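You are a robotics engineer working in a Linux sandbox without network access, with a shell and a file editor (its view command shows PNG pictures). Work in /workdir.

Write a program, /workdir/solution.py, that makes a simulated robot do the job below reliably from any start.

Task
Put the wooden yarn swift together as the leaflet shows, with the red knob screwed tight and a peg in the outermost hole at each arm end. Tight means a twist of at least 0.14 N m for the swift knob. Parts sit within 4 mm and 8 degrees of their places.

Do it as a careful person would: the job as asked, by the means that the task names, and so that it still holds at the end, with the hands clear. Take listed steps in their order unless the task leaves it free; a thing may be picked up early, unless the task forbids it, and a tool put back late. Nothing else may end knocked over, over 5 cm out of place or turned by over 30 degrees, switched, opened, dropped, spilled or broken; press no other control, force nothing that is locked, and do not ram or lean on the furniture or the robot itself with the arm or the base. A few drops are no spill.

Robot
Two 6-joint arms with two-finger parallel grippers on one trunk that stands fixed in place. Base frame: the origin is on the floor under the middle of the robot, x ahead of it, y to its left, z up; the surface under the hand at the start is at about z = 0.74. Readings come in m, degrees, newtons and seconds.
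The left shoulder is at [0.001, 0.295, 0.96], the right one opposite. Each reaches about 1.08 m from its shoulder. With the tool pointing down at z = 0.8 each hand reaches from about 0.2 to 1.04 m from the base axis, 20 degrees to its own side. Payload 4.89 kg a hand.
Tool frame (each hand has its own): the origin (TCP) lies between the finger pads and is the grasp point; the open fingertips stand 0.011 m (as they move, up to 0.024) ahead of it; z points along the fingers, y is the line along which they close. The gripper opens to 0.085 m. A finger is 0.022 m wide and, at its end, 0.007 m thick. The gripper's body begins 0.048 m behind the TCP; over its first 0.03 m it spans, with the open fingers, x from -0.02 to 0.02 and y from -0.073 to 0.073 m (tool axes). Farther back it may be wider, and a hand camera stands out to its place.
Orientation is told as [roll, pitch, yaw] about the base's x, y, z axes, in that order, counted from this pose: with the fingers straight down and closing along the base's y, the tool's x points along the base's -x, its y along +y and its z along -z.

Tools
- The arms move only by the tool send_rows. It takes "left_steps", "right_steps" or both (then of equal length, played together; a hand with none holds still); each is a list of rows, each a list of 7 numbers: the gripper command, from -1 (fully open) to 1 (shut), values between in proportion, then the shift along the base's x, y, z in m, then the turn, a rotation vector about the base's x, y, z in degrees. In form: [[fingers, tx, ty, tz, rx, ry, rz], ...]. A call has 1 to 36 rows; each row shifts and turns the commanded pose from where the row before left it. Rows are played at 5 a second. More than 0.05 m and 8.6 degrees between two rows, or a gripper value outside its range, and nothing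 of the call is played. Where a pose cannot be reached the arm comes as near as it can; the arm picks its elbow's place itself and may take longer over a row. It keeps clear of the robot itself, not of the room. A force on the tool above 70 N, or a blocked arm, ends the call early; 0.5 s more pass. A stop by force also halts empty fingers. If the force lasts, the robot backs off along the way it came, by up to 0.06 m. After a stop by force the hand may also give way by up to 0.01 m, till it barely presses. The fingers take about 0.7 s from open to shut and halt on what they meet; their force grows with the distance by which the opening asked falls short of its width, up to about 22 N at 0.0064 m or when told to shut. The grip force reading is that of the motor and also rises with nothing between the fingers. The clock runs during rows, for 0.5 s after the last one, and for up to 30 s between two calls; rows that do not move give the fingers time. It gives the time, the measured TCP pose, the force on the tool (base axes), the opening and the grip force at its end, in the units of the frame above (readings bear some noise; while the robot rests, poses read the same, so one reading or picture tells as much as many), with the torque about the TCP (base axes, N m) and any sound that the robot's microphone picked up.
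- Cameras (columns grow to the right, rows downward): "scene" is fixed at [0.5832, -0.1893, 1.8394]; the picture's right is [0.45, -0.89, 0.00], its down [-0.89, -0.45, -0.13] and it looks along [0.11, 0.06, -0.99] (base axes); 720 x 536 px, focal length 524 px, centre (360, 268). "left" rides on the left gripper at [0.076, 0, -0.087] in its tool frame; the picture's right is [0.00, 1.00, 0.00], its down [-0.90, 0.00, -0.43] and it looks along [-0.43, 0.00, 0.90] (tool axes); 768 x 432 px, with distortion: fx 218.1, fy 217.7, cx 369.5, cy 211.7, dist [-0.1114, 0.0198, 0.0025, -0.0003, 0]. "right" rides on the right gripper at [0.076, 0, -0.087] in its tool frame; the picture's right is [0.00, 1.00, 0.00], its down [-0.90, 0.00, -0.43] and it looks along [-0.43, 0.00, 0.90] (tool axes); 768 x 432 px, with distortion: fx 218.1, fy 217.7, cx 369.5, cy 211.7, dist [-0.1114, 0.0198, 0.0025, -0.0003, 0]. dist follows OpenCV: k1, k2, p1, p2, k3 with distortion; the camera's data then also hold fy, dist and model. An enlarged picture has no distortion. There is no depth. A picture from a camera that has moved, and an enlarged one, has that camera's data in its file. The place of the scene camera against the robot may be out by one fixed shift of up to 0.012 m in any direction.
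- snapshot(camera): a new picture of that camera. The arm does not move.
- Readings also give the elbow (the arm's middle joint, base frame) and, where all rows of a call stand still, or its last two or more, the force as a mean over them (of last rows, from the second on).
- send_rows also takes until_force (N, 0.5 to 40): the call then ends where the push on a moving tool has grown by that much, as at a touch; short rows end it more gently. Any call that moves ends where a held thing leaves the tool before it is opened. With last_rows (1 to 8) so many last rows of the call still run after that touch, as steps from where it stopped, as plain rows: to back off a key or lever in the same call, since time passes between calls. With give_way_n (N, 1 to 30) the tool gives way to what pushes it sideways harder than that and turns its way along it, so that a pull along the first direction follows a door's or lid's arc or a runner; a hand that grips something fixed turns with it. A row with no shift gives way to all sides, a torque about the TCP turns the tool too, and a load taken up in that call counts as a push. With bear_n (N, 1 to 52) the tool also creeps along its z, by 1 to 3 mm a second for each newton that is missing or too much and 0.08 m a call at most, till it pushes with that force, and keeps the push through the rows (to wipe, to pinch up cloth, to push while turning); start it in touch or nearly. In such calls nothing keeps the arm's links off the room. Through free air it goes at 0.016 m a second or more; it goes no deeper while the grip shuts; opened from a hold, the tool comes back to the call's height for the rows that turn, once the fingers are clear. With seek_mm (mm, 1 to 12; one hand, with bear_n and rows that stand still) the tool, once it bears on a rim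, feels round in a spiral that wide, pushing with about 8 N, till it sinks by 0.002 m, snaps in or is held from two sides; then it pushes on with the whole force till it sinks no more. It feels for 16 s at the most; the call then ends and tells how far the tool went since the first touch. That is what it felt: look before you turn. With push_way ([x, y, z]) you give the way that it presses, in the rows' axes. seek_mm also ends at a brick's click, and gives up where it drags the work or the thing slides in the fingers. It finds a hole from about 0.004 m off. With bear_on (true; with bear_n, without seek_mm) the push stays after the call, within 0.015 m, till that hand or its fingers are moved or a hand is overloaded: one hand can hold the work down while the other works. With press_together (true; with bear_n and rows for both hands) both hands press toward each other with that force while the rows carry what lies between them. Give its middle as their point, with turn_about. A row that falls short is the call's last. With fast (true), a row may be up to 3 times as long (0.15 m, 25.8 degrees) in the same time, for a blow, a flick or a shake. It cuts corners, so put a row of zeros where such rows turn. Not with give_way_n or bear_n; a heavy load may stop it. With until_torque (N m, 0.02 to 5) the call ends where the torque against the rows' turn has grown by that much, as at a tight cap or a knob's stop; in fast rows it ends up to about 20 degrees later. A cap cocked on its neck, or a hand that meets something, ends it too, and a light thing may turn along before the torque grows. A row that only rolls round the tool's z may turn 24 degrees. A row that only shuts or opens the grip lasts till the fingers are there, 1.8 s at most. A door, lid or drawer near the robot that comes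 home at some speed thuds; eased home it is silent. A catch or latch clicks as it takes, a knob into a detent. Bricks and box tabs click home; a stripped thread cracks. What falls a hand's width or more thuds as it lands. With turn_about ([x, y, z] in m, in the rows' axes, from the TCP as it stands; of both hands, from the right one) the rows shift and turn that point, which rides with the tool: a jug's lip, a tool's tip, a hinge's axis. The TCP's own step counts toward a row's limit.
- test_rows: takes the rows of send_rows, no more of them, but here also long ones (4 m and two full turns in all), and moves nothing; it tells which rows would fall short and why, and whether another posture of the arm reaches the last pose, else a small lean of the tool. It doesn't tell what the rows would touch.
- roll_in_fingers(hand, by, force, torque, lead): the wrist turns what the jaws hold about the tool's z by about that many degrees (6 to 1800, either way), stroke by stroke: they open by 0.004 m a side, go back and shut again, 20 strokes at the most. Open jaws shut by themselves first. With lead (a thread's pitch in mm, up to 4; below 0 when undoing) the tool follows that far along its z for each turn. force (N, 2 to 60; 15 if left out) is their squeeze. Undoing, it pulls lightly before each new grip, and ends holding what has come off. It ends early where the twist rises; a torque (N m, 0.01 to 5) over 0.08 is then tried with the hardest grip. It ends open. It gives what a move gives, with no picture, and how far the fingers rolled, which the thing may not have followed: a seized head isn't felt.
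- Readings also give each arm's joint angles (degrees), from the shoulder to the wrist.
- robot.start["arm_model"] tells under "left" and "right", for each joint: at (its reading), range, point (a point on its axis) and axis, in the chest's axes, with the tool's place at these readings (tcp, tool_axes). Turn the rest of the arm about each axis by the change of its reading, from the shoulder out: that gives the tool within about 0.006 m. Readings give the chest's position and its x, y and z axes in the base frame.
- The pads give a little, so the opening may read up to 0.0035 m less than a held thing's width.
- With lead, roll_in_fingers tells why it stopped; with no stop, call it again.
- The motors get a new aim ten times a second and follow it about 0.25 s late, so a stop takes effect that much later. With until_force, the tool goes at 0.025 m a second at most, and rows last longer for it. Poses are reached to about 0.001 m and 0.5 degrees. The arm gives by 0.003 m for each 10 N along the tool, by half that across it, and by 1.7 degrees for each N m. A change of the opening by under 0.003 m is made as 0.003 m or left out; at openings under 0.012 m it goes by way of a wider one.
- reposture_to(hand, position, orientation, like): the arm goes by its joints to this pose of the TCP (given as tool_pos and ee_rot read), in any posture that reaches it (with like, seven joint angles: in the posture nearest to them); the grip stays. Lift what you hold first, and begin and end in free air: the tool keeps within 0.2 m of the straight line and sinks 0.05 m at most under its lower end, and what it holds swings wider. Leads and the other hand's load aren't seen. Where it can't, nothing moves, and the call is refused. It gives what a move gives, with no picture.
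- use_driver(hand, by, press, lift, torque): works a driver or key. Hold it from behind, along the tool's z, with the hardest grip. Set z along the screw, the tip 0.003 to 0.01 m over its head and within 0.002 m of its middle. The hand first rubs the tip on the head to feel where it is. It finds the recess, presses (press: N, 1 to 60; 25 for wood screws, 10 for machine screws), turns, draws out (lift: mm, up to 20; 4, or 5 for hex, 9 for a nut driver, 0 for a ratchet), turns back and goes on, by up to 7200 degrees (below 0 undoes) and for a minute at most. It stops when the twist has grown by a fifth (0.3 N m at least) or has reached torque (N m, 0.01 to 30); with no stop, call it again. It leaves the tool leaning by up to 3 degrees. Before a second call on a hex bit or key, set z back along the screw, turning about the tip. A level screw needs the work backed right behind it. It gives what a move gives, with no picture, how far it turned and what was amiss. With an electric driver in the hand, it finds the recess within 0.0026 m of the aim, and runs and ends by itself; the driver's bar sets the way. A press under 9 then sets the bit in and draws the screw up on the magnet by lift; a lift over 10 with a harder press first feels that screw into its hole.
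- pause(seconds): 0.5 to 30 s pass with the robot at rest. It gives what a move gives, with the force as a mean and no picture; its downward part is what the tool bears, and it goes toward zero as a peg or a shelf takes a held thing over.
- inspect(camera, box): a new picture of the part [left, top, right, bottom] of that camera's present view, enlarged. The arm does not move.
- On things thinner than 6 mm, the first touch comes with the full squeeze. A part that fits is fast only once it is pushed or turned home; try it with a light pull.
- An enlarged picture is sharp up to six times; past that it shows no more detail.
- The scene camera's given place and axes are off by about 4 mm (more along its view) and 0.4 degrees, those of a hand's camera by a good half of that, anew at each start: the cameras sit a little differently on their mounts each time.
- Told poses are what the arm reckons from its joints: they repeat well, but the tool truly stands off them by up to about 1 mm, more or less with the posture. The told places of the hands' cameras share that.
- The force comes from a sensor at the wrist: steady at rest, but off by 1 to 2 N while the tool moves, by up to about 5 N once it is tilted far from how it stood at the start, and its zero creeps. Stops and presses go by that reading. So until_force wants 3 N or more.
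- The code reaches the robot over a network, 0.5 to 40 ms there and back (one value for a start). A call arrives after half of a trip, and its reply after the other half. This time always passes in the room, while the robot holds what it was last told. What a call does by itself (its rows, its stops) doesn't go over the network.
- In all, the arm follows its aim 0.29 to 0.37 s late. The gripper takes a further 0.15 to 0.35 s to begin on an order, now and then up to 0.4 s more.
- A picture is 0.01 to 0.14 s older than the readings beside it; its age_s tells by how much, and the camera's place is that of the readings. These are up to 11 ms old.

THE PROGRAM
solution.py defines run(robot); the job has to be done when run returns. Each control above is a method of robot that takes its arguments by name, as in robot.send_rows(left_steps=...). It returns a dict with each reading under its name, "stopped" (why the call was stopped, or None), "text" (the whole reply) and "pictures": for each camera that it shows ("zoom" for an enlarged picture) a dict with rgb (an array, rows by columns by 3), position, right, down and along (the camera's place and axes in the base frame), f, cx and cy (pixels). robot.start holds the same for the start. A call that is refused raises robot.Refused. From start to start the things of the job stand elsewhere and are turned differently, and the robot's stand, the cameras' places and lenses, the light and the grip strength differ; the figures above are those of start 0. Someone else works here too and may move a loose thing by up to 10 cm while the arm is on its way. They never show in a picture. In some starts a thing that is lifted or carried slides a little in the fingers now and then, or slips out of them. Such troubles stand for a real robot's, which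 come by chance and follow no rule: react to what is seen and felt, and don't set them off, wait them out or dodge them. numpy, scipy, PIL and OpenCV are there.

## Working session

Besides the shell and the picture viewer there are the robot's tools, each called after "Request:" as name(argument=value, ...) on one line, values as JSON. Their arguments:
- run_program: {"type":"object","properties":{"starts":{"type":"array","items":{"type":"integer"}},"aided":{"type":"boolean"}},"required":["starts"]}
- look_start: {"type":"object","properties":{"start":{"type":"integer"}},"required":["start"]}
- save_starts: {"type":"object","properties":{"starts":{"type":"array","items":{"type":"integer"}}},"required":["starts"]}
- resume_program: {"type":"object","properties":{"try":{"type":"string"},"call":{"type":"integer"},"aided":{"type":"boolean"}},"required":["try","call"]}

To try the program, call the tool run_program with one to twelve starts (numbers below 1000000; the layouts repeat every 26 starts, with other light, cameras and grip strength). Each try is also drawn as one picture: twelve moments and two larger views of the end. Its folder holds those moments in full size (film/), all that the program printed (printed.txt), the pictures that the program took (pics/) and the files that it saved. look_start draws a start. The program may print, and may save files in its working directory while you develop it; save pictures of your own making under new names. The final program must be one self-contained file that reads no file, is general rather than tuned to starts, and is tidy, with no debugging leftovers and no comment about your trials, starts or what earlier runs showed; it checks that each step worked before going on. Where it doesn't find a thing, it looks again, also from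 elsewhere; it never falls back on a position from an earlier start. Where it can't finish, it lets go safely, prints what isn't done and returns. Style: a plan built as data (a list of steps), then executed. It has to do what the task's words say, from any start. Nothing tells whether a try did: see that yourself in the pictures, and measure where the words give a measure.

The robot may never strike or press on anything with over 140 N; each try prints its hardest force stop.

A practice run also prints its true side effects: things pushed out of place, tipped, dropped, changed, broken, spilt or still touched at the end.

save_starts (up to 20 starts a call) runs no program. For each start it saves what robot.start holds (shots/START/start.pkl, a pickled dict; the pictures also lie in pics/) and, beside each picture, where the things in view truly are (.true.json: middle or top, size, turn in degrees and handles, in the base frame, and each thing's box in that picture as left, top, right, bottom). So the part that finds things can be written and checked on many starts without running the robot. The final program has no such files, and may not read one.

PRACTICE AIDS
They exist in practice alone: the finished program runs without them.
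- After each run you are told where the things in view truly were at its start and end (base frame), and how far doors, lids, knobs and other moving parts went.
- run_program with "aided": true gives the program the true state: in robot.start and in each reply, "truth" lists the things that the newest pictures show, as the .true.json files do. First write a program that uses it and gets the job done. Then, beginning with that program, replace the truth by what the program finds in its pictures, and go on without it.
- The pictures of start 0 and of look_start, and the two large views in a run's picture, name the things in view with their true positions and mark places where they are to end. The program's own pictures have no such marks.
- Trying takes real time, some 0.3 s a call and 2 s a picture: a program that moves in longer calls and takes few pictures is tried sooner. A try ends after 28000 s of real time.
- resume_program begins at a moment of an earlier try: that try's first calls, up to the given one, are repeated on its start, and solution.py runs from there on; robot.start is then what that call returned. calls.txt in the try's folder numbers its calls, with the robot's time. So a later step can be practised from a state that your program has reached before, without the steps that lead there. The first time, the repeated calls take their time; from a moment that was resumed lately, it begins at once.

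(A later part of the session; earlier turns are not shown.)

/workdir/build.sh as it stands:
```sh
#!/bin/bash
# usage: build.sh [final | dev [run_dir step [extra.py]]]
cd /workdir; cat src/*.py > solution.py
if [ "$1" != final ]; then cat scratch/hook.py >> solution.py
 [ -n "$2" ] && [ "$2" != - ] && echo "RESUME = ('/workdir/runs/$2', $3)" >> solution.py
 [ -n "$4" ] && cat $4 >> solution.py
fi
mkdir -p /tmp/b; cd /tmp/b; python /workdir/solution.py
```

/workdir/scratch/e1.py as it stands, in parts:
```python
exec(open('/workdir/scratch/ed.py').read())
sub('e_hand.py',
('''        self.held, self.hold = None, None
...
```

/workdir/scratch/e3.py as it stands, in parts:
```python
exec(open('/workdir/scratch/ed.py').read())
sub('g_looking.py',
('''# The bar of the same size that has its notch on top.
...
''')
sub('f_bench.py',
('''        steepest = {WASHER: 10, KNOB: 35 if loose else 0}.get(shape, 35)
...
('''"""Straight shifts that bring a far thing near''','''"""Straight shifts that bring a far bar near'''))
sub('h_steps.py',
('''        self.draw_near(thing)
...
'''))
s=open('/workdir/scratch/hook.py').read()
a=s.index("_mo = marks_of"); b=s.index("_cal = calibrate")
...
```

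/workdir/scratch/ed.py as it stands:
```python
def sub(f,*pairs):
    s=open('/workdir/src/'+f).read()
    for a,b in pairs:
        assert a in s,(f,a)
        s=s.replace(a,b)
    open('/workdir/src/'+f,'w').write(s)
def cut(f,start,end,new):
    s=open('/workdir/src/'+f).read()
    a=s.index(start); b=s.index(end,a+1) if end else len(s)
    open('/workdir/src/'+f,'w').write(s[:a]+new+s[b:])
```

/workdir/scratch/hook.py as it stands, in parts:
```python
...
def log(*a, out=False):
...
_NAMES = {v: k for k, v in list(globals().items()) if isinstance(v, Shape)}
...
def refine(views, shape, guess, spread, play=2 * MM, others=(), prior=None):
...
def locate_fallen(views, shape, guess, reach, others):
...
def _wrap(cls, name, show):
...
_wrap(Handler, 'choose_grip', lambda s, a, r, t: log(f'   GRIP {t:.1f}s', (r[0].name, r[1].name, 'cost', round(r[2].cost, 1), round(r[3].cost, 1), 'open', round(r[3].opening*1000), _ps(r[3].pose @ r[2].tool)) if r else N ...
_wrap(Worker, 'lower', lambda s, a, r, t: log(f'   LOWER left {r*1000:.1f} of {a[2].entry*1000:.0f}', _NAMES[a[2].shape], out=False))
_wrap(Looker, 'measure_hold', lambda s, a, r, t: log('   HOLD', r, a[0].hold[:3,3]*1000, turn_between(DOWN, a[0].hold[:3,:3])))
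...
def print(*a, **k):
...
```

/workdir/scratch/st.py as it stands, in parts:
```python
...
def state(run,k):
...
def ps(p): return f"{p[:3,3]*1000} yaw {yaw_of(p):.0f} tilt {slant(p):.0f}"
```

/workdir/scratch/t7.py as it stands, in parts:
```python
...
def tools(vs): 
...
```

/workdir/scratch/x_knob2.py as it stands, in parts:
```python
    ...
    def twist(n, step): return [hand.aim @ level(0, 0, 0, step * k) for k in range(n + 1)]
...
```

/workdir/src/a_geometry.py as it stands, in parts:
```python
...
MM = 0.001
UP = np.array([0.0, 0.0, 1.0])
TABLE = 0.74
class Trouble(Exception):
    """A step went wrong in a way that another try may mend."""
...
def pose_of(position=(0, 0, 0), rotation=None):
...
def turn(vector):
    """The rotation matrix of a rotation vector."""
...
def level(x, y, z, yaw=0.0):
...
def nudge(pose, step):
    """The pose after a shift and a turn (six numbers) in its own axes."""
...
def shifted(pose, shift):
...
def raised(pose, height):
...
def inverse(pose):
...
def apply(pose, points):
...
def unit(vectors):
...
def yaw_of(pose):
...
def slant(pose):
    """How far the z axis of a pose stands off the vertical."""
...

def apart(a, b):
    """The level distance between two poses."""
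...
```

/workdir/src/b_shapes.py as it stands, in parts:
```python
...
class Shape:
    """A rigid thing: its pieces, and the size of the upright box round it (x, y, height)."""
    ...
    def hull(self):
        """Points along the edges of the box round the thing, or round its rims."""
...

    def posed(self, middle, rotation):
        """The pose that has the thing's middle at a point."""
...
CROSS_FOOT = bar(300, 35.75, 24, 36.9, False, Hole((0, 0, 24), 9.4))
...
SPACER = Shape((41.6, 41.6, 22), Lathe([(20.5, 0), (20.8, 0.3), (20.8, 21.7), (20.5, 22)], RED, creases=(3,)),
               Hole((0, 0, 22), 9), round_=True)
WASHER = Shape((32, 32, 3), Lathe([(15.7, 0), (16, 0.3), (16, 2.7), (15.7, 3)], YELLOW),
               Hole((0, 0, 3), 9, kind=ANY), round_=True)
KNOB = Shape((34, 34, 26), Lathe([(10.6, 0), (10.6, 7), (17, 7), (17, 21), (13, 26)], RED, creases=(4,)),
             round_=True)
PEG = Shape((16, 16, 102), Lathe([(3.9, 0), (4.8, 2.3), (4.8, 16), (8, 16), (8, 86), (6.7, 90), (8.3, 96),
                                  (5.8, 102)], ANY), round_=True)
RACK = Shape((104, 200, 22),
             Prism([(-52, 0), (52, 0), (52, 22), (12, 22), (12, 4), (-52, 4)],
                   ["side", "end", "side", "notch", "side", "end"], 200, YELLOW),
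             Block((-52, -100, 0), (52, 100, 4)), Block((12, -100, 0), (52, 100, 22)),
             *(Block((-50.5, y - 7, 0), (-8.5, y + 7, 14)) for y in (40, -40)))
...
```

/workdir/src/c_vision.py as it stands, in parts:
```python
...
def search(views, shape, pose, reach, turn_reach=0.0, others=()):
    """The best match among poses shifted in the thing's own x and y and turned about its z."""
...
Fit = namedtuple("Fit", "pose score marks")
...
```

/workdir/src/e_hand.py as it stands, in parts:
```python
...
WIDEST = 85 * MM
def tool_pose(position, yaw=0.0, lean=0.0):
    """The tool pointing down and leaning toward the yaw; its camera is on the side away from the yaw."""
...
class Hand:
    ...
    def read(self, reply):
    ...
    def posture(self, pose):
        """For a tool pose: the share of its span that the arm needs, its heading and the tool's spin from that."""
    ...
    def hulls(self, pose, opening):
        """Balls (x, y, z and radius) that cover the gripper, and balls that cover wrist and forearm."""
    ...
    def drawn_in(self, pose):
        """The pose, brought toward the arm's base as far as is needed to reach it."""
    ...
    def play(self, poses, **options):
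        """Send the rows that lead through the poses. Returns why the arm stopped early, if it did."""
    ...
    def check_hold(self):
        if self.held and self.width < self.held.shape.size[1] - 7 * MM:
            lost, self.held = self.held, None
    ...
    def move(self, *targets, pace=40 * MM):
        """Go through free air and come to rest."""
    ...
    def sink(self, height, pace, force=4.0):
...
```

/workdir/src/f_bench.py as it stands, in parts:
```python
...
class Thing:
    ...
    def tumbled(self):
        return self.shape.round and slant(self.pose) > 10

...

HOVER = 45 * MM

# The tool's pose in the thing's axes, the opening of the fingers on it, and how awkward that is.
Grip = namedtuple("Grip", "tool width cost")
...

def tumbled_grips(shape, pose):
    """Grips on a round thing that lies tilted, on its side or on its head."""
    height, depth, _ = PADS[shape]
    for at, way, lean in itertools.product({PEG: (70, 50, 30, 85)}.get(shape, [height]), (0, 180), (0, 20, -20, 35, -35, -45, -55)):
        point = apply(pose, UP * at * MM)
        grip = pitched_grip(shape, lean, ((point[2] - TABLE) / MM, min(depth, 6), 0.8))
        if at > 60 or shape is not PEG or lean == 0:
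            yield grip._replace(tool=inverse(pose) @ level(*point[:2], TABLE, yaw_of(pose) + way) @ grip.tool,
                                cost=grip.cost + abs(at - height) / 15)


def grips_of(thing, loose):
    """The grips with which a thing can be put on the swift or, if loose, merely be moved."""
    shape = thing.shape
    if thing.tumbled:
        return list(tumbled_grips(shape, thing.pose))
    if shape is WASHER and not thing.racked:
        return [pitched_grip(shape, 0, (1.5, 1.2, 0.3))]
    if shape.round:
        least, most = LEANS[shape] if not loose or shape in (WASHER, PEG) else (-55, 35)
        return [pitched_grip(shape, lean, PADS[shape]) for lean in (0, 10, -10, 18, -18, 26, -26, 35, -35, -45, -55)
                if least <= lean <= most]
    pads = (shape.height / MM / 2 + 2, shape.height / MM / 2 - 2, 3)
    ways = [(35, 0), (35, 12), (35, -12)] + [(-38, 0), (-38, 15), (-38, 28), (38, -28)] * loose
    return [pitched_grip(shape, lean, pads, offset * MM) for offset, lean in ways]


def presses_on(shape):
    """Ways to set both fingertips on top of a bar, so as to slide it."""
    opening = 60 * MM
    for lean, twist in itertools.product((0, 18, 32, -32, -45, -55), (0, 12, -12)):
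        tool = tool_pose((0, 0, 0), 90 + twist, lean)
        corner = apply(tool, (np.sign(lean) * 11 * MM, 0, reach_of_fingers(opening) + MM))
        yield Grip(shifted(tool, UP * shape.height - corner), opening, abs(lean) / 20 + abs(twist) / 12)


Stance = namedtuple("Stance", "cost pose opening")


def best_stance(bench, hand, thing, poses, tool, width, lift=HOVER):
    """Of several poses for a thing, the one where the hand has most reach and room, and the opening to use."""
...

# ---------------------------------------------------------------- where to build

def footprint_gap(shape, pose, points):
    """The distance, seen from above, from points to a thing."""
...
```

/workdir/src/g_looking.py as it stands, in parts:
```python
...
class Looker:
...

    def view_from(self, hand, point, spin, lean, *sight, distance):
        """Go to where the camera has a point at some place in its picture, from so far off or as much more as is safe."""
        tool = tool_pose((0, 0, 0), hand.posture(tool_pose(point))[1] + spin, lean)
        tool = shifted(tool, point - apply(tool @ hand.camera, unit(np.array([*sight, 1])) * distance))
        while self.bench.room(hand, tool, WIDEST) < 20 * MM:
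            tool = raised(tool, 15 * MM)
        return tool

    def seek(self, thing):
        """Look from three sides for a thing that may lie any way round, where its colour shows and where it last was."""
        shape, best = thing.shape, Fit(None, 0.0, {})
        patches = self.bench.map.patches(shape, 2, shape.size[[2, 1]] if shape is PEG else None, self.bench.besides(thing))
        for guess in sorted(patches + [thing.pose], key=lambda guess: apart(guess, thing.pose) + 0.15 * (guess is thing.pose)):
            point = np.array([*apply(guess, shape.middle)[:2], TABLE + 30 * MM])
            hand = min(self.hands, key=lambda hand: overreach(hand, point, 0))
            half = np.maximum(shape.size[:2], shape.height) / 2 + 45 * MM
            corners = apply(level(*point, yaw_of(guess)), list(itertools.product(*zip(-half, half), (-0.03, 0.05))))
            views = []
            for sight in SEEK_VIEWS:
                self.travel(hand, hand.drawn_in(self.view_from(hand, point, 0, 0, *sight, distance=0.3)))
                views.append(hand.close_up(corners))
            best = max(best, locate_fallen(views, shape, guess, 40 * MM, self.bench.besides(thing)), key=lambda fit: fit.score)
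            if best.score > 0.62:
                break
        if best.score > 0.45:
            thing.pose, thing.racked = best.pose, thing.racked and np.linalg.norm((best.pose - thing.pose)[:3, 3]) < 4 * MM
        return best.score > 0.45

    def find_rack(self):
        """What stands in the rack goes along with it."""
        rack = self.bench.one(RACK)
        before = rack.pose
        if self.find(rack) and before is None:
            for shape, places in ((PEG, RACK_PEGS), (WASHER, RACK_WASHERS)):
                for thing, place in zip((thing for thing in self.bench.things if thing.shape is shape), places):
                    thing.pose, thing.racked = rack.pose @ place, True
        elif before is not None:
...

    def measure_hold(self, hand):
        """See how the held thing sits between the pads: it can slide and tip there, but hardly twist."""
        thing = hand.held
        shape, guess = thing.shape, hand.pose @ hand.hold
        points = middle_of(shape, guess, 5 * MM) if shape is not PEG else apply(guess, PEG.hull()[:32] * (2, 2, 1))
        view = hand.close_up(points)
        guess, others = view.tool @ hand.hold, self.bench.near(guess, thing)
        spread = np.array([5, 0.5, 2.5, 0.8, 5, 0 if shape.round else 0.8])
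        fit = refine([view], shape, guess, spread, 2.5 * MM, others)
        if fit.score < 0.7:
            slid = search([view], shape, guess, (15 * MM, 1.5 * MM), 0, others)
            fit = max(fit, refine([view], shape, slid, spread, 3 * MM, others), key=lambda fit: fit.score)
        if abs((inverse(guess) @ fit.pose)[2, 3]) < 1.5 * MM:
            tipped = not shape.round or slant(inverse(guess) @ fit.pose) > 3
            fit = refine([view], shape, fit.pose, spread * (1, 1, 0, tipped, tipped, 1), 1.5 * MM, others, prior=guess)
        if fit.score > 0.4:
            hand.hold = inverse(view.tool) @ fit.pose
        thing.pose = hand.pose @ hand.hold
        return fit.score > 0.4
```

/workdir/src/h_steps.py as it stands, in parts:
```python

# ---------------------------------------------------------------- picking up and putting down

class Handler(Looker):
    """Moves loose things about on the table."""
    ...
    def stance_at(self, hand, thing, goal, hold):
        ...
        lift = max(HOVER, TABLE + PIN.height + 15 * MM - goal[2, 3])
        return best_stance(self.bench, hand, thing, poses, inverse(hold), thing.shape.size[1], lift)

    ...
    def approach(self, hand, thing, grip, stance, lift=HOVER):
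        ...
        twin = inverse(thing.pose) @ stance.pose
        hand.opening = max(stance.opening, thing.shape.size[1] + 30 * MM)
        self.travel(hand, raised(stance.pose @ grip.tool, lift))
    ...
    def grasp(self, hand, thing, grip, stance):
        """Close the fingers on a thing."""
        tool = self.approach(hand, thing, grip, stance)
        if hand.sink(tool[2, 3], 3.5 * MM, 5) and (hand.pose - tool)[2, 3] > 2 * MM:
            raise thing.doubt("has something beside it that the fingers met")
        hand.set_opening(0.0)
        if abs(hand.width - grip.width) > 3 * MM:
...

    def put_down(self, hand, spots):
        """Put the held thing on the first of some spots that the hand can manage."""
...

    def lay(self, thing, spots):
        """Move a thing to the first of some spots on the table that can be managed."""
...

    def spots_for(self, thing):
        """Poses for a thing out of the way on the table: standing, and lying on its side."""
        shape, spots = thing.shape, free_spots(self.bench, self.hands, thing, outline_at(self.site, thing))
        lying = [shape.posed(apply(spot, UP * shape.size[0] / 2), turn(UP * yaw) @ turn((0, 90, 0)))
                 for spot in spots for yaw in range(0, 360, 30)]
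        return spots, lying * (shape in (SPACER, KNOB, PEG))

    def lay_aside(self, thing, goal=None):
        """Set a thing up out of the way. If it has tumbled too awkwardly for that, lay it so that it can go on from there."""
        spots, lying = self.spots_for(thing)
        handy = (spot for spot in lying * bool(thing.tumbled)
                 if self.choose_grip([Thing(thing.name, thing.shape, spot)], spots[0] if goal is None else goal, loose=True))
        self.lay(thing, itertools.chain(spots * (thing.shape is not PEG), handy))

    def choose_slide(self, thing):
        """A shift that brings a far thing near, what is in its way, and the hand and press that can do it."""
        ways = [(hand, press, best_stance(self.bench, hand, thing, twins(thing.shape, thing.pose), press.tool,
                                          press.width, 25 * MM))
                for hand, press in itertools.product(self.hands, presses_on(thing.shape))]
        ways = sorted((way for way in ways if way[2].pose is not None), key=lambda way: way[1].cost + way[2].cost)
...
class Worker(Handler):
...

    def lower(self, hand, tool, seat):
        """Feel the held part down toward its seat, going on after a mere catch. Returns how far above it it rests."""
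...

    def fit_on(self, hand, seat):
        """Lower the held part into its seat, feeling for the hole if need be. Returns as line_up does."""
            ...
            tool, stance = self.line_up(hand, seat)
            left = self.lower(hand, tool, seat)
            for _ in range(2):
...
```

```bash
cd /workdir; python - <<'EOF'
exec(open('scratch/ed.py').read())
sub('a_geometry.py',('''def apart(a, b):''','''def quarters_of(pose):
    """By how many quarter turns a pose is rolled about its x axis."""
    return round(np.degrees(np.arctan2(pose[2, 1], pose[2, 2])) / 90)


def apart(a, b):'''))
sub('b_shapes.py',('''    def posed(self, middle, rotation):''','''    def width_in(self, hold):
        """How far apart the fingers are when the thing has some pose in the tool's axes."""
        return self.size[np.argmax(np.abs(hold[1, :3]))]

    def posed(self, middle, rotation):'''))
sub('e_hand.py',('self.width < self.held.shape.size[1] - 7 * MM','self.width < self.held.shape.width_in(self.hold) - 7 * MM'))
sub('f_bench.py',('return self.shape.round and slant(self.pose) > 10','return slant(self.pose) > (10 if self.shape.round else 45)'))
cut('f_bench.py','def tumbled_grips','def presses_on','''def tumbled_grips(shape, pose):
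    """Grips on a round thing that lies tilted, on its side or on its head: across it, or else on its two ends."""
    height, depth, _ = PADS[shape]
    for at, way, lean in itertools.product({PEG: (70, 50, 30, 85)}.get(shape, [height]), (0, 180), (0, 20, -20, 35, -35, -45, -55)):
        point = apply(pose, UP * at * MM)
        grip = pitched_grip(shape, lean, ((point[2] - TABLE) / MM, min(depth, 6), 0.8))
        if at > 60 or shape is not PEG or lean == 0:
            yield grip._replace(tool=inverse(pose) @ level(*point[:2], TABLE, yaw_of(pose) + way) @ grip.tool,
                                cost=grip.cost + abs(at - height) / 15)
    if shape in (SPACER, KNOB) and abs(slant(pose) - 90) < 10:
        middle = apply(pose, shape.middle)
        grip = pitched_grip(Shape(shape.size[[0, 2, 1]] / MM), 0, (0, 4, -10))
        for way in (90, 270):
            yield grip._replace(tool=inverse(pose) @ level(*middle, yaw_of(pose) + way) @ grip.tool, cost=4)


def bar_grips(shape, ways):
    """Grips on an upright bar, each so far from its middle and with so much lean."""
    pads = (shape.height / MM / 2 + 2, shape.height / MM / 2 - 2, 3)
    return [pitched_grip(shape, lean, pads, offset * MM) for offset, lean in ways]


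def rolled_grips(shape, quarters):
    """A grip from above on either half of a bar that lies rolled by so many quarter turns; the camera is outermost."""
    box = Shape((shape.size[[0, 2, 1]] if quarters % 2 else shape.size) / MM)
    frame, (grip,) = box.posed(shape.middle, turn((-90 * quarters, 0, 0))), bar_grips(box, [(-38, 0)])
    return [grip._replace(tool=frame @ level(0, 0, 0, yaw) @ grip.tool) for yaw in (0, 180)]


def grips_of(thing, loose):
    """The grips with which a thing can be put on the swift or, if loose, merely be moved."""
    shape = thing.shape
    if thing.tumbled:
        return list(tumbled_grips(shape, thing.pose)) if shape.round else rolled_grips(shape, quarters_of(thing.pose))
    if shape is WASHER and not thing.racked:
        return [pitched_grip(shape, 0, (1.5, 1.2, 0.3))]
    if shape.round:
        least, most = LEANS[shape] if not loose or shape in (WASHER, PEG) else (-55, 35)
        return [pitched_grip(shape, lean, PADS[shape]) for lean in (0, 10, -10, 18, -18, 26, -26, 35, -35, -45, -55)
                if least <= lean <= most]
    return bar_grips(shape, [(35, 0), (35, 12), (35, -12)] + [(-38, 0), (-38, 15), (-38, 28), (38, -28)] * loose)


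''')
cut('g_looking.py','    def view_from','    def find_rack','''    def view_from(self, hand, point, spin, lean, *sight, distance):
        """The tool's pose with a point at some place in the camera's picture, so far off or as much more as is safe."""
        tool = tool_pose((0, 0, 0), hand.posture(tool_pose(point))[1] + spin, lean)
        tool = shifted(tool, point - apply(tool @ hand.camera, unit(np.array([*sight, 1])) * distance))
        while self.bench.room(hand, tool, WIDEST) < 20 * MM:
            tool = raised(tool, 15 * MM)
        return tool

    def seek_near(self, thing, guess):
        """Look from three sides at a place where a thing may lie any way round."""
        shape, reach = thing.shape, (90 if thing.shape.round else 45) * MM
        point = np.array([*apply(guess, shape.middle)[:2], TABLE + 30 * MM])
        hand = min(self.hands, key=lambda hand: overreach(hand, point, 0))
        half = shape.size[:2] / 2 + reach
        corners = apply(level(*point, yaw_of(guess)), list(itertools.product(*zip(-half, half), (-0.03, 0.05))))
        views = []
        for sight in SEEK_VIEWS:
            self.travel(hand, hand.drawn_in(self.view_from(hand, point, 0, 0, *sight, distance=0.3)))
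            views.append(hand.close_up(corners))
        return locate_fallen(views, shape, guess, reach, self.bench.besides(thing))

    def seek(self, thing):
        """Look for a fallen thing where its colour shows and where it last was, and then where it seemed likeliest."""
        shape, best = thing.shape, Fit(thing.pose, 0.0, {})
        size = shape.size[[2, 1]] if shape is PEG else shape.size[:2]
        patches = self.bench.map.patches(RACK if shape is WASHER else shape, 2, size, self.bench.besides(thing))
        guesses = sorted(patches + [thing.pose], key=lambda guess: apart(guess, thing.pose) + 0.12 * (guess is thing.pose))
        for guess in guesses + [None]:
            best = max(best, self.seek_near(thing, best.pose if guess is None else guess), key=lambda fit: fit.score)
            if best.score > 0.72:
                break
        if best.score > 0.55:
            thing.pose, thing.racked = best.pose, thing.racked and np.linalg.norm((best.pose - thing.pose)[:3, 3]) < 4 * MM
        return best.score > 0.55

''')
cut('g_looking.py','    def measure_hold','','''    def measure_hold(self, hand):
        """See how the held thing sits between the pads: it can slide and tip there, but hardly twist."""
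        thing = hand.held
        shape, guess = thing.shape, hand.pose @ hand.hold
        points = middle_of(shape, guess, 5 * MM) if shape is not PEG else apply(guess, PEG.hull()[:32] * (2, 2, 1.4) - UP * 0.01)
        view = hand.close_up(points)
        guess, others = view.tool @ hand.hold, self.bench.near(guess, thing)
        spread = np.array([5, 0.5, 2.5, 0.8, 5, 0 if shape.round else 0.8])
        fit = refine([view], shape, guess, spread, 2.5 * MM, others)
        for sunk in np.array([0, 5, 10] if shape in (PEG, SPACER, KNOB) else [0]) * MM:
            if fit.score < 0.7:
                slid = search([view], shape, raised(guess, -sunk), (15 * MM, 1.5 * MM), 0, others)
                fit = max(fit, refine([view], shape, slid, spread, 3 * MM, others), key=lambda fit: fit.score)
        if abs((inverse(guess) @ fit.pose)[2, 3]) < 1.5 * MM:
            tipped = not shape.round or slant(inverse(guess) @ fit.pose) > 3
            fit = refine([view], shape, fit.pose, spread * (1, 1, 0, tipped, tipped, 1), 1.5 * MM, others, prior=guess)
        if fit.score > 0.4:
            hand.hold = inverse(view.tool) @ fit.pose
        thing.pose = hand.pose @ hand.hold
        return fit.score > 0.4
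''')
sub('h_steps.py',('poses, inverse(hold), thing.shape.size[1], lift)','poses, inverse(hold), thing.shape.width_in(hold), lift)'),
('''        hand.opening = max(stance.opening, thing.shape.size[1] + 30 * MM)''','''        hand.opening = max(stance.opening, thing.shape.size[1] + 30 * MM)'''),
('''        """Close the fingers on a thing."""
        tool = self.approach(hand, thing, grip, stance)
        if hand.sink(tool[2, 3], 3.5 * MM, 5) and (hand.pose - tool)[2, 3] > 2 * MM:
            raise thing.doubt("has something beside it that the fingers met")
''','''        """Close the fingers on a thing. For a washer that lies about, their tips first feel for what it lies on."""
        tool = self.approach(hand, thing, grip, stance)
        if hand.sink(tool[2, 3], 3.5 * MM, 5) and (hand.pose - tool)[2, 3] > 2 * MM:
            raise thing.doubt("has something beside it that the fingers met")
        if thing.shape is WASHER and not thing.racked and not thing.tumbled:
            hand.opening = grip.width + 6 * MM
            hand.play([hand.aim])
            hand.sink(tool[2, 3] - 3 * MM, 0.6 * MM, 3)
'''))
cut('h_steps.py','    def put_down','    def lay(','''    def lower(self, hand, tool, entry, notch):
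        """Feel the held thing down toward a tool pose, going on after a mere catch. Returns how far above that it rests."""
        for height, pace in ((entry - 5 * MM, 1.2 * MM), (notch + 4 * MM, 3 * MM), (-3 * MM, 1.2 * MM)):
            while (before := (hand.pose - tool)[2, 3]) > height and hand.sink(tool[2, 3] + height, pace):
                left = (hand.pose - tool)[2, 3]
                if not 2 * MM < left < min(before - MM, entry - 3 * MM):
                    return left
        return (hand.pose - tool)[2, 3]

    def put_down(self, hand, spots):
        """Put the held thing on the first of some spots that the hand can manage, or on the next if it meets something."""
        thing = hand.held
        stances = (self.stance_at(hand, thing, spot, hand.hold) for spot in spots)
        stance = None
        for stance in itertools.islice((stance for stance in stances if stance.pose is not None), 2):
            self.travel(hand, raised(stance.pose, 35 * MM) @ inverse(hand.hold))
            self.measure_hold(hand)
            tool = stance.pose @ inverse(hand.hold)
            hand.move(raised(tool, 35 * MM))
            if self.lower(hand, tool, 45 * MM, 4 * MM) < 8 * MM:
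                break
        if stance is None:
            raise Trouble(f"the {thing.name} cannot be put down")
        self.let_go(hand, stance.opening)
        thing.pose = stance.pose
        if not self.look_at(hand, thing):
            raise thing.doubt("does not lie as it should")

    def hand_over(self, giver, quarters):
        """Pass the held bar to the other hand, which takes it as if it lay rolled by so many quarter turns."""
        bar, tool = giver.held, inverse(giver.hold)
        taker = next(hand for hand in self.hands if hand is not giver)
        grip = min(rolled_grips(bar.shape, quarters), key=lambda grip: grip.tool[0, 3] * tool[0, 3])
        ahead, up = np.array([np.sign(tool[0, 3]), 0, 0]), unit((tool[:3, 2] + grip.tool[:3, 2]) * (0, -1, -1))
        rotation = turn(UP * 90 * np.sign(giver.base[1])) @ np.stack([ahead, np.cross(up, ahead), up])
        pose = bar.shape.posed(MEETING, rotation)
        self.travel(giver, pose @ tool)
        taker.opening = WIDEST
        self.cross(taker, nudge(pose @ grip.tool, (0, 0, -0.08, 0, 0, 0)))
        taker.move(pose @ grip.tool, pace=8 * MM)
        taker.set_opening(0.0)
        taken = abs(taker.width - grip.width) < 3 * MM
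        if taken:
            giver.held, taker.held, taker.hold = None, bar, inverse(grip.tool)
        free = giver if taken else taker
        free.set_opening(WIDEST)
        free.move(nudge(free.aim, (0, 0, -0.08, 0, 0, 0)), pace=10 * MM)
        self.park(free)
        if not taken:
            raise Trouble(f"the {taker.name} hand did not get hold of the {bar.name}")
        return taker

    def roll_upright(self, bar):
        """Pick up a bar that lies on its side or back and bring it the right way up. Returns the hand that has it."""
        way, quarters = self.choose_grip([bar], None, loose=True), quarters_of(bar.pose)
        if not way:
            raise Trouble(f"the {bar.name} cannot be gripped where it lies")
        self.take(*way)
        hand = way[0]
        while quarters:
            quarters -= np.sign(quarters)
            hand = self.hand_over(hand, quarters)
        return hand

''')
cut('h_steps.py','    def spots_for','    def choose_slide','''    def spots_for(self, thing):
        """Poses for a thing out of the way on the table: standing, and lying on its side or back."""
        shape, spots = thing.shape, free_spots(self.bench, self.hands, thing, outline_at(self.site, thing))
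        if shape.round:
            ways = [(shape.size[0], turn(UP * yaw) @ turn((0, 90, 0))) for yaw in range(0, 360, 30) if shape is not WASHER]
        else:
            ways = [(shape.size[2 - quarters % 2], turn((90 * quarters, 0, 0))) for quarters in (1, 2, 3)]
        return spots, [spot @ shape.posed(UP * height / 2, rotation) for spot in spots for height, rotation in ways]

    def lay_aside(self, thing, goal=None):
        """Set a thing up out of the way. If it has tumbled too awkwardly for that, lay it so that it can go on from there."""
        spots, lying = self.spots_for(thing)
        if thing.tumbled and not thing.shape.round:
            return self.put_down(self.roll_upright(thing), spots)
        handy = (spot for spot in lying * bool(thing.tumbled)
                 if self.choose_grip([Thing(thing.name, thing.shape, spot)], spots[0] if goal is None else goal, loose=True))
        self.lay(thing, itertools.chain(spots * (thing.shape is not PEG), handy))

''')
cut('h_steps.py','''    def lower(self, hand, tool, seat):''','    def fit_on','')
sub('h_steps.py',('self.lower(hand, tool, seat)','self.lower(hand, tool, seat.entry, seat.notch)'),
('''class Handler(Looker):''','''# Where the middle of a bar is while it passes from one hand to the other.
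MEETING = (0.68, 0.0, 0.95)


class Handler(Looker):'''),
('''putting down

# Where''','''putting down

# Where'''))
s=open('scratch/hook.py').read()
s=s.replace("""_wrap(Worker, 'lower', lambda s, a, r, t: log(f'   LOWER left {r*1000:.1f} of {a[2].entry*1000:.0f}', _NAMES[a[2].shape], out=False))""","""_wrap(Handler, 'lower', lambda s, a, r, t: log(f'   LOWER left {r*1000:.1f} of {a[2]*1000:.0f}', out=False))""")
open('scratch/hook.py','w').write(s)
EOF
cat > scratch/t24.py <<'EOF'
exec(open('/workdir/scratch/st.py').read())
w=state('042_start31','rec246'); t=w.bench.one(SPACER)
w.take=lambda h,t,g,s: print('take',h.name,ps(s.pose@g.tool),g.width,g.cost)
w.put_down=lambda h,s: print('put',ps(s[0]))
t0=time.time(); w.lay_aside(t); print(time.time()-t0)
for g in (0,1):
  for q0,q1 in ((1,0),(-1,0),(2,1),(-2,-1)):
    for gi in (0,1):
        giver,taker=w.hands[g],w.hands[1-g]; tool=rolled_grips(CROSS_FOOT,q0)[gi].tool
        grip = min(rolled_grips(CROSS_FOOT, q1), key=lambda grip: grip.tool[0, 3] * tool[0, 3])
        ahead, up = np.array([np.sign(tool[0, 3]), 0, 0]), unit((tool[:3, 2] + grip.tool[:3, 2]) * (0, -1, -1))
        rotation = turn(UP * 90 * np.sign(giver.base[1])) @ np.stack([ahead, np.cross(up, ahead), up])
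        pose = CROSS_FOOT.posed(MEETING, rotation); A,B=pose@tool,pose@grip.tool; B2=nudge(B,(0,0,-.08,0,0,0)); A2=nudge(A,(0,0,-.08,0,0,0))
        ha,hb=np.vstack(giver.hulls(A,0.03)),np.vstack(taker.hulls(B,0.085))
        gap=(np.linalg.norm(ha[:,None,:3]-hb[None,:,:3],axis=-1)-ha[:,None,3]-hb[None,:,3]).min()
        print(giver.name,q0,q1,ps(A),np.round(giver.posture(A),2),np.round(giver.posture(A2)[0],2),'|',np.round(taker.posture(B),2),np.round(taker.posture(B2)[0],2),round(gap*1000))
EOF
python scratch/t24.py
```

```text
take right [ 829.96 -139.6   780.  ] yaw 35 tilt 180 0.022 4
put [ 895.  -266.   760.8] yaw 90 tilt 90
4.617043972015381
left 1 0 [686.49  38.   956.49] yaw 90 tilt 135 [  1.02 -16.87 -77.9 ] 1.11 | [ 0.61 27.73 69.61] 0.58 36
left 1 0 [673.51  38.   956.49] yaw 90 tilt 135 [  0.62 -27.55 -69.75] 0.58 | [ 1.03 16.82 77.94] 1.11 36
left -1 0 [673.51  38.   956.49] yaw 90 tilt 135 [  0.62 -27.55 -69.75] 0.58 | [ 1.03 16.82 77.94] 1.11 36
left -1 0 [686.49  38.   956.49] yaw 90 tilt 135 [  1.02 -16.87 -77.9 ] 1.11 | [ 0.61 27.73 69.61] 0.58 36
left 2 1 [689.91  38.   959.91] yaw 90 tilt 135 [  1.03 -16.81 -77.94] 1.11 | [ 0.62 27.57 69.73] 0.58 36
left 2 1 [670.09  38.   959.91] yaw 90 tilt 135 [  0.61 -27.71 -69.62] 0.58 | [ 1.02 16.88 77.89] 1.11 36
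left -2 -1 [670.09  38.   959.91] yaw 90 tilt 135 [  0.61 -27.71 -69.62] 0.58 | [ 1.02 16.88 77.89] 1.11 36
left -2 -1 [689.91  38.   959.91] yaw 90 tilt 135 [  1.03 -16.81 -77.94] 1.11 | [ 0.62 27.57 69.73] 0.58 36
right 1 0 [673.51 -38.   956.49] yaw -90 tilt 135 [ 0.62 27.57 69.73] 0.58 | [  1.03 -16.81 -77.94] 1.11 36
right 1 0 [686.49 -38.   956.49] yaw -90 tilt 135 [ 1.02 16.88 77.89] 1.11 | [  0.61 -27.71 -69.62] 0.58 36
right -1 0 [686.49 -38.   956.49] yaw -90 tilt 135 [ 1.02 16.88 77.89] 1.11 | [  0.61 -27.71 -69.62] 0.58 36
right -1 0 [673.51 -38.   956.49] yaw -90 tilt 135 [ 0.62 27.57 69.73] 0.58 | [  1.03 -16.81 -77.94] 1.11 36
right 2 1 [670.09 -38.   959.91] yaw -90 tilt 135 [ 0.61 27.73 69.61] 0.58 | [  1.02 -16.87 -77.9 ] 1.11 36
right 2 1 [689.91 -38.   959.91] yaw -90 tilt 135 [ 1.03 16.82 77.94] 1.11 | [  0.62 -27.55 -69.75] 0.58 36
right -2 -1 [689.91 -38.   959.91] yaw -90 tilt 135 [ 1.03 16.82 77.94] 1.11 | [  0.62 -27.55 -69.75] 0.58 36
right -2 -1 [670.09 -38.   959.91] yaw -90 tilt 135 [ 0.61 27.73 69.61] 0.58 | [  1.02 -16.87 -77.9 ] 1.11 36
```

```bash
cd /workdir; python - <<'EOF'
exec(open('scratch/ed.py').read())
cut('h_steps.py','    def hand_over','''        taker.set_opening(0.0)''','''    def hand_over(self, giver, quarters):
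        """Pass the held bar to the other hand, which takes it as if it lay rolled by so many quarter turns."""
        bar, tool = giver.held, inverse(giver.hold)
        taker = next(hand for hand in self.hands if hand is not giver)
        grip = min(rolled_grips(bar.shape, quarters), key=lambda grip: grip.tool[0, 3] * tool[0, 3])
        pose = meeting_pose(bar.shape, {giver: tool, taker: grip.tool})
        self.travel(giver, pose @ tool)
        taker.opening = WIDEST
        self.cross(taker, pose @ grip.tool @ DRAWN_BACK)
        taker.move(pose @ grip.tool, pace=8 * MM)
''')
sub('h_steps.py',('free.move(nudge(free.aim, (0, 0, -0.08, 0, 0, 0)), pace=10 * MM)','free.move(free.aim @ DRAWN_BACK, pace=10 * MM)'),
('''# Where the middle of a bar is while it passes from one hand to the other.
MEETING = (0.68, 0.0, 0.95)


''',''))
sub('f_bench.py',('''HOVER = 45 * MM
''','''HOVER = 45 * MM
DRAWN_BACK = pose_of((0, 0, -70 * MM))
'''),('''

# ---------------------------------------------------------------- where to build''','''

def meeting_pose(shape, tools):
    """Where in the air two hands can best grip a bar at once, given each one's tool pose in the bar's axes."""
    def cost(pose):
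        first, second = (np.vstack(hand.hulls(pose @ tool, WIDEST)) for hand, tool in tools.items())
        gap = np.min(np.linalg.norm(first[:, None, :3] - second[:, :3], axis=-1) - first[:, 3:] - second[:, 3])
        strain = sum(hand.strain(pose @ tool) + hand.strain(pose @ tool @ DRAWN_BACK) for hand, tool in tools.items())
        return strain - 15 * pose[0, 3] + 100 * (gap < 25 * MM)

    ahead, up = np.array([1, 0, 0]), unit(sum(tool[:3, 2] for tool in tools.values()) * (0, -1, -1))
    rotation = np.stack([ahead, np.cross(up, ahead), up])
    return min((shape.posed((x, 0, TABLE + 0.21), turn(UP * yaw) @ rotation)
                for x in (0.7, 0.65, 0.6, 0.55) for yaw in range(0, 360, 15)), key=cost)


# ---------------------------------------------------------------- where to build'''))
EOF
cat > scratch/t24.py <<'EOF'
exec(open('/workdir/scratch/st.py').read())
w=state('042_start31','rec246'); print(w.bench.map.top)
for g in (0,1):
  for q0,q1 in ((1,0),(2,1)):
    for gi in (0,1):
        giver,taker=w.hands[g],w.hands[1-g]; tool=rolled_grips(CROSS_FOOT,q0)[gi].tool
        grip = min(rolled_grips(CROSS_FOOT, q1), key=lambda grip: grip.tool[0, 3] * tool[0, 3])
        pose=meeting_pose(CROSS_FOOT,{giver:tool,taker:grip.tool}); A,B=pose@tool,pose@grip.tool; B2=B@DRAWN_BACK; A2=A@DRAWN_BACK
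        ha,hb=np.vstack(giver.hulls(A,0.03)),np.vstack(taker.hulls(B,0.085))
        gap=(np.linalg.norm(ha[:,None,:3]-hb[None,:,:3],axis=-1)-ha[:,None,3]-hb[None,:,3]).min()
        print(giver.name,q0,q1,ps(pose),np.round(giver.posture(A),2),np.round(giver.posture(A2)[0],2),'|',np.round(taker.posture(B),2),np.round(taker.posture(B2)[0],2),round(gap*1000))
EOF
python scratch/t24.py; grep -E "== RECOVER" runs/042_start26/log.txt runs/042_start29/log.txt runs/042_start23/log.txt runs/042_start32/log.txt runs/042_start24/log.txt
```

```text
(np.float64(0.565), np.float64(-0.765), np.float64(0.4374999999999999))
left 1 0 [706.     6.   941.51] yaw -45 tilt 45 [  0.88 -10.08 -44.63] 0.93 | [  0.64  13.31 113.58] 0.6 36
left 1 0 [694.     6.   941.51] yaw 45 tilt 45 [   0.64  -13.47 -113.45] 0.6 | [ 0.89  9.89 44.84] 0.93 36
left 2 1 [706.     6.   958.49] yaw -45 tilt 135 [  0.89  -9.87 -44.85] 0.93 | [  0.64  13.49 113.44] 0.6 36
left 2 1 [694.     6.   958.49] yaw 45 tilt 135 [   0.64  -13.29 -113.6 ] 0.6 | [ 0.88 10.09 44.62] 0.93 36
right 1 0 [694.    -6.   941.51] yaw 135 tilt 45 [  0.64  13.49 113.44] 0.6 | [  0.89  -9.87 -44.85] 0.93 36
right 1 0 [706.    -6.   941.51] yaw -135 tilt 45 [ 0.88 10.09 44.62] 0.93 | [   0.64  -13.29 -113.6 ] 0.6 36
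right 2 1 [694.    -6.   958.49] yaw 135 tilt 135 [  0.64  13.31 113.58] 0.6 | [  0.88 -10.08 -44.63] 0.93 36
right 2 1 [706.    -6.   958.49] yaw -135 tilt 135 [ 0.89  9.89 44.84] 0.93 | [   0.64  -13.47 -113.45] 0.6 36
runs/042_start26/log.txt:== RECOVER call 71 t 141.5
runs/042_start26/log.txt:== RECOVER call 120 t 234.2
runs/042_start26/log.txt:== RECOVER call 142 t 270.1
runs/042_start26/log.txt:== RECOVER call 162 t 301.0
runs/042_start26/log.txt:== RECOVER call 182 t 332.2
runs/042_start29/log.txt:== RECOVER call 76 t 159.6
runs/042_start29/log.txt:== RECOVER call 153 t 300.3
runs/042_start29/log.txt:== RECOVER call 257 t 490.7
runs/042_start29/log.txt:== RECOVER call 310 t 599.3
runs/042_start29/log.txt:== RECOVER call 332 t 649.1
runs/042_start29/log.txt:== RECOVER call 382 t 746.5
runs/042_start29/log.txt:== RECOVER call 401 t 779.0
runs/042_start29/log.txt:== RECOVER call 473 t 925.3
runs/042_start29/log.txt:== RECOVER call 496 t 964.5
runs/042_start29/log.txt:== RECOVER call 514 t 997.7
runs/042_start29/log.txt:== RECOVER call 537 t 1036.3
runs/042_start23/log.txt:== RECOVER call 41 t 84.8
runs/042_start23/log.txt:== RECOVER call 98 t 185.7
runs/042_start23/log.txt:== RECOVER call 145 t 277.7
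runs/042_start23/log.txt:== RECOVER call 223 t 421.5
runs/042_start23/log.txt:== RECOVER call 275 t 523.6
runs/042_start23/log.txt:== RECOVER call 348 t 699.9
runs/042_start23/log.txt:== RECOVER call 368 t 736.0
runs/042_start23/log.txt:== RECOVER call 395 t 803.1
runs/042_start23/log.txt:== RECOVER call 415 t 840.8
runs/042_start32/log.txt:== RECOVER call 196 t 417.2
runs/042_start32/log.txt:== RECOVER call 232 t 486.7
runs/042_start32/log.txt:== RECOVER call 262 t 550.7
runs/042_start32/log.txt:== RECOVER call 286 t 604.5
runs/042_start24/log.txt:== RECOVER call 181 t 383.4
runs/042_start24/log.txt:== RECOVER call 205 t 434.6
runs/042_start24/log.txt:== RECOVER call 229 t 482.4
runs/042_start24/log.txt:== RECOVER call 249 t 523.5
```

```bash
cd /workdir; cat > scratch/x_one.py <<'EOF'
def before(w, k):
    if _DONE: return 'stop'
EOF
./build.sh dev 042_start26 "'rec120'" /workdir/scratch/x_one.py; tail -3 solution.py
```

```text
RESUME = ('/workdir/runs/042_start26', 'rec120')
def before(w, k):
    if _DONE: return 'stop'
```

Request:
resume_program(try="runs/042_start26", call=120)

```text
start 26: the program ran to its end; ended at 422 s after 92 calls; force stops 0; side effects: swift foot is still touched; picture: runs/043_start26/film.png
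truly, at the start (base frame, m): 
truly, at the end (base frame, m): 
== RECOVER call 120 t 0
   SEEK32 CROSS_FOOT guess [777.5  67.5] -> [776.4  68.5 764.5] yaw 17.9 sl 0.4 tilt 180 score 0.92 4s
Trouble: the cross foot is not where it was
== RECOVER call 144 t 281.0
   SEEK63 CROSS_FOOT guess [827.5  82.5] -> [824.9  83.6 764.7] yaw 17.9 sl 0.7 tilt 179 score 0.92 4s
Trouble: the cross foot cannot be put down
== RECOVER call 188 t 393.6
Trouble: the cross foot cannot be put down
== RECOVER call 191 t 397.0
Trouble: the cross foot cannot be put down
== RECOVER call 194 t 400.5
Trouble: the cross foot cannot be put down
FAILED in step 5 call 197: <run_path>.Stuck: one step kept going wrong
Trouble: the cross foot cannot be put down
Trouble: the cross foot cannot be put down
Trouble: the cross foot cannot be put down
Trouble: the cross foot cannot be put down
Trouble: the cross foot cannot be put down
```

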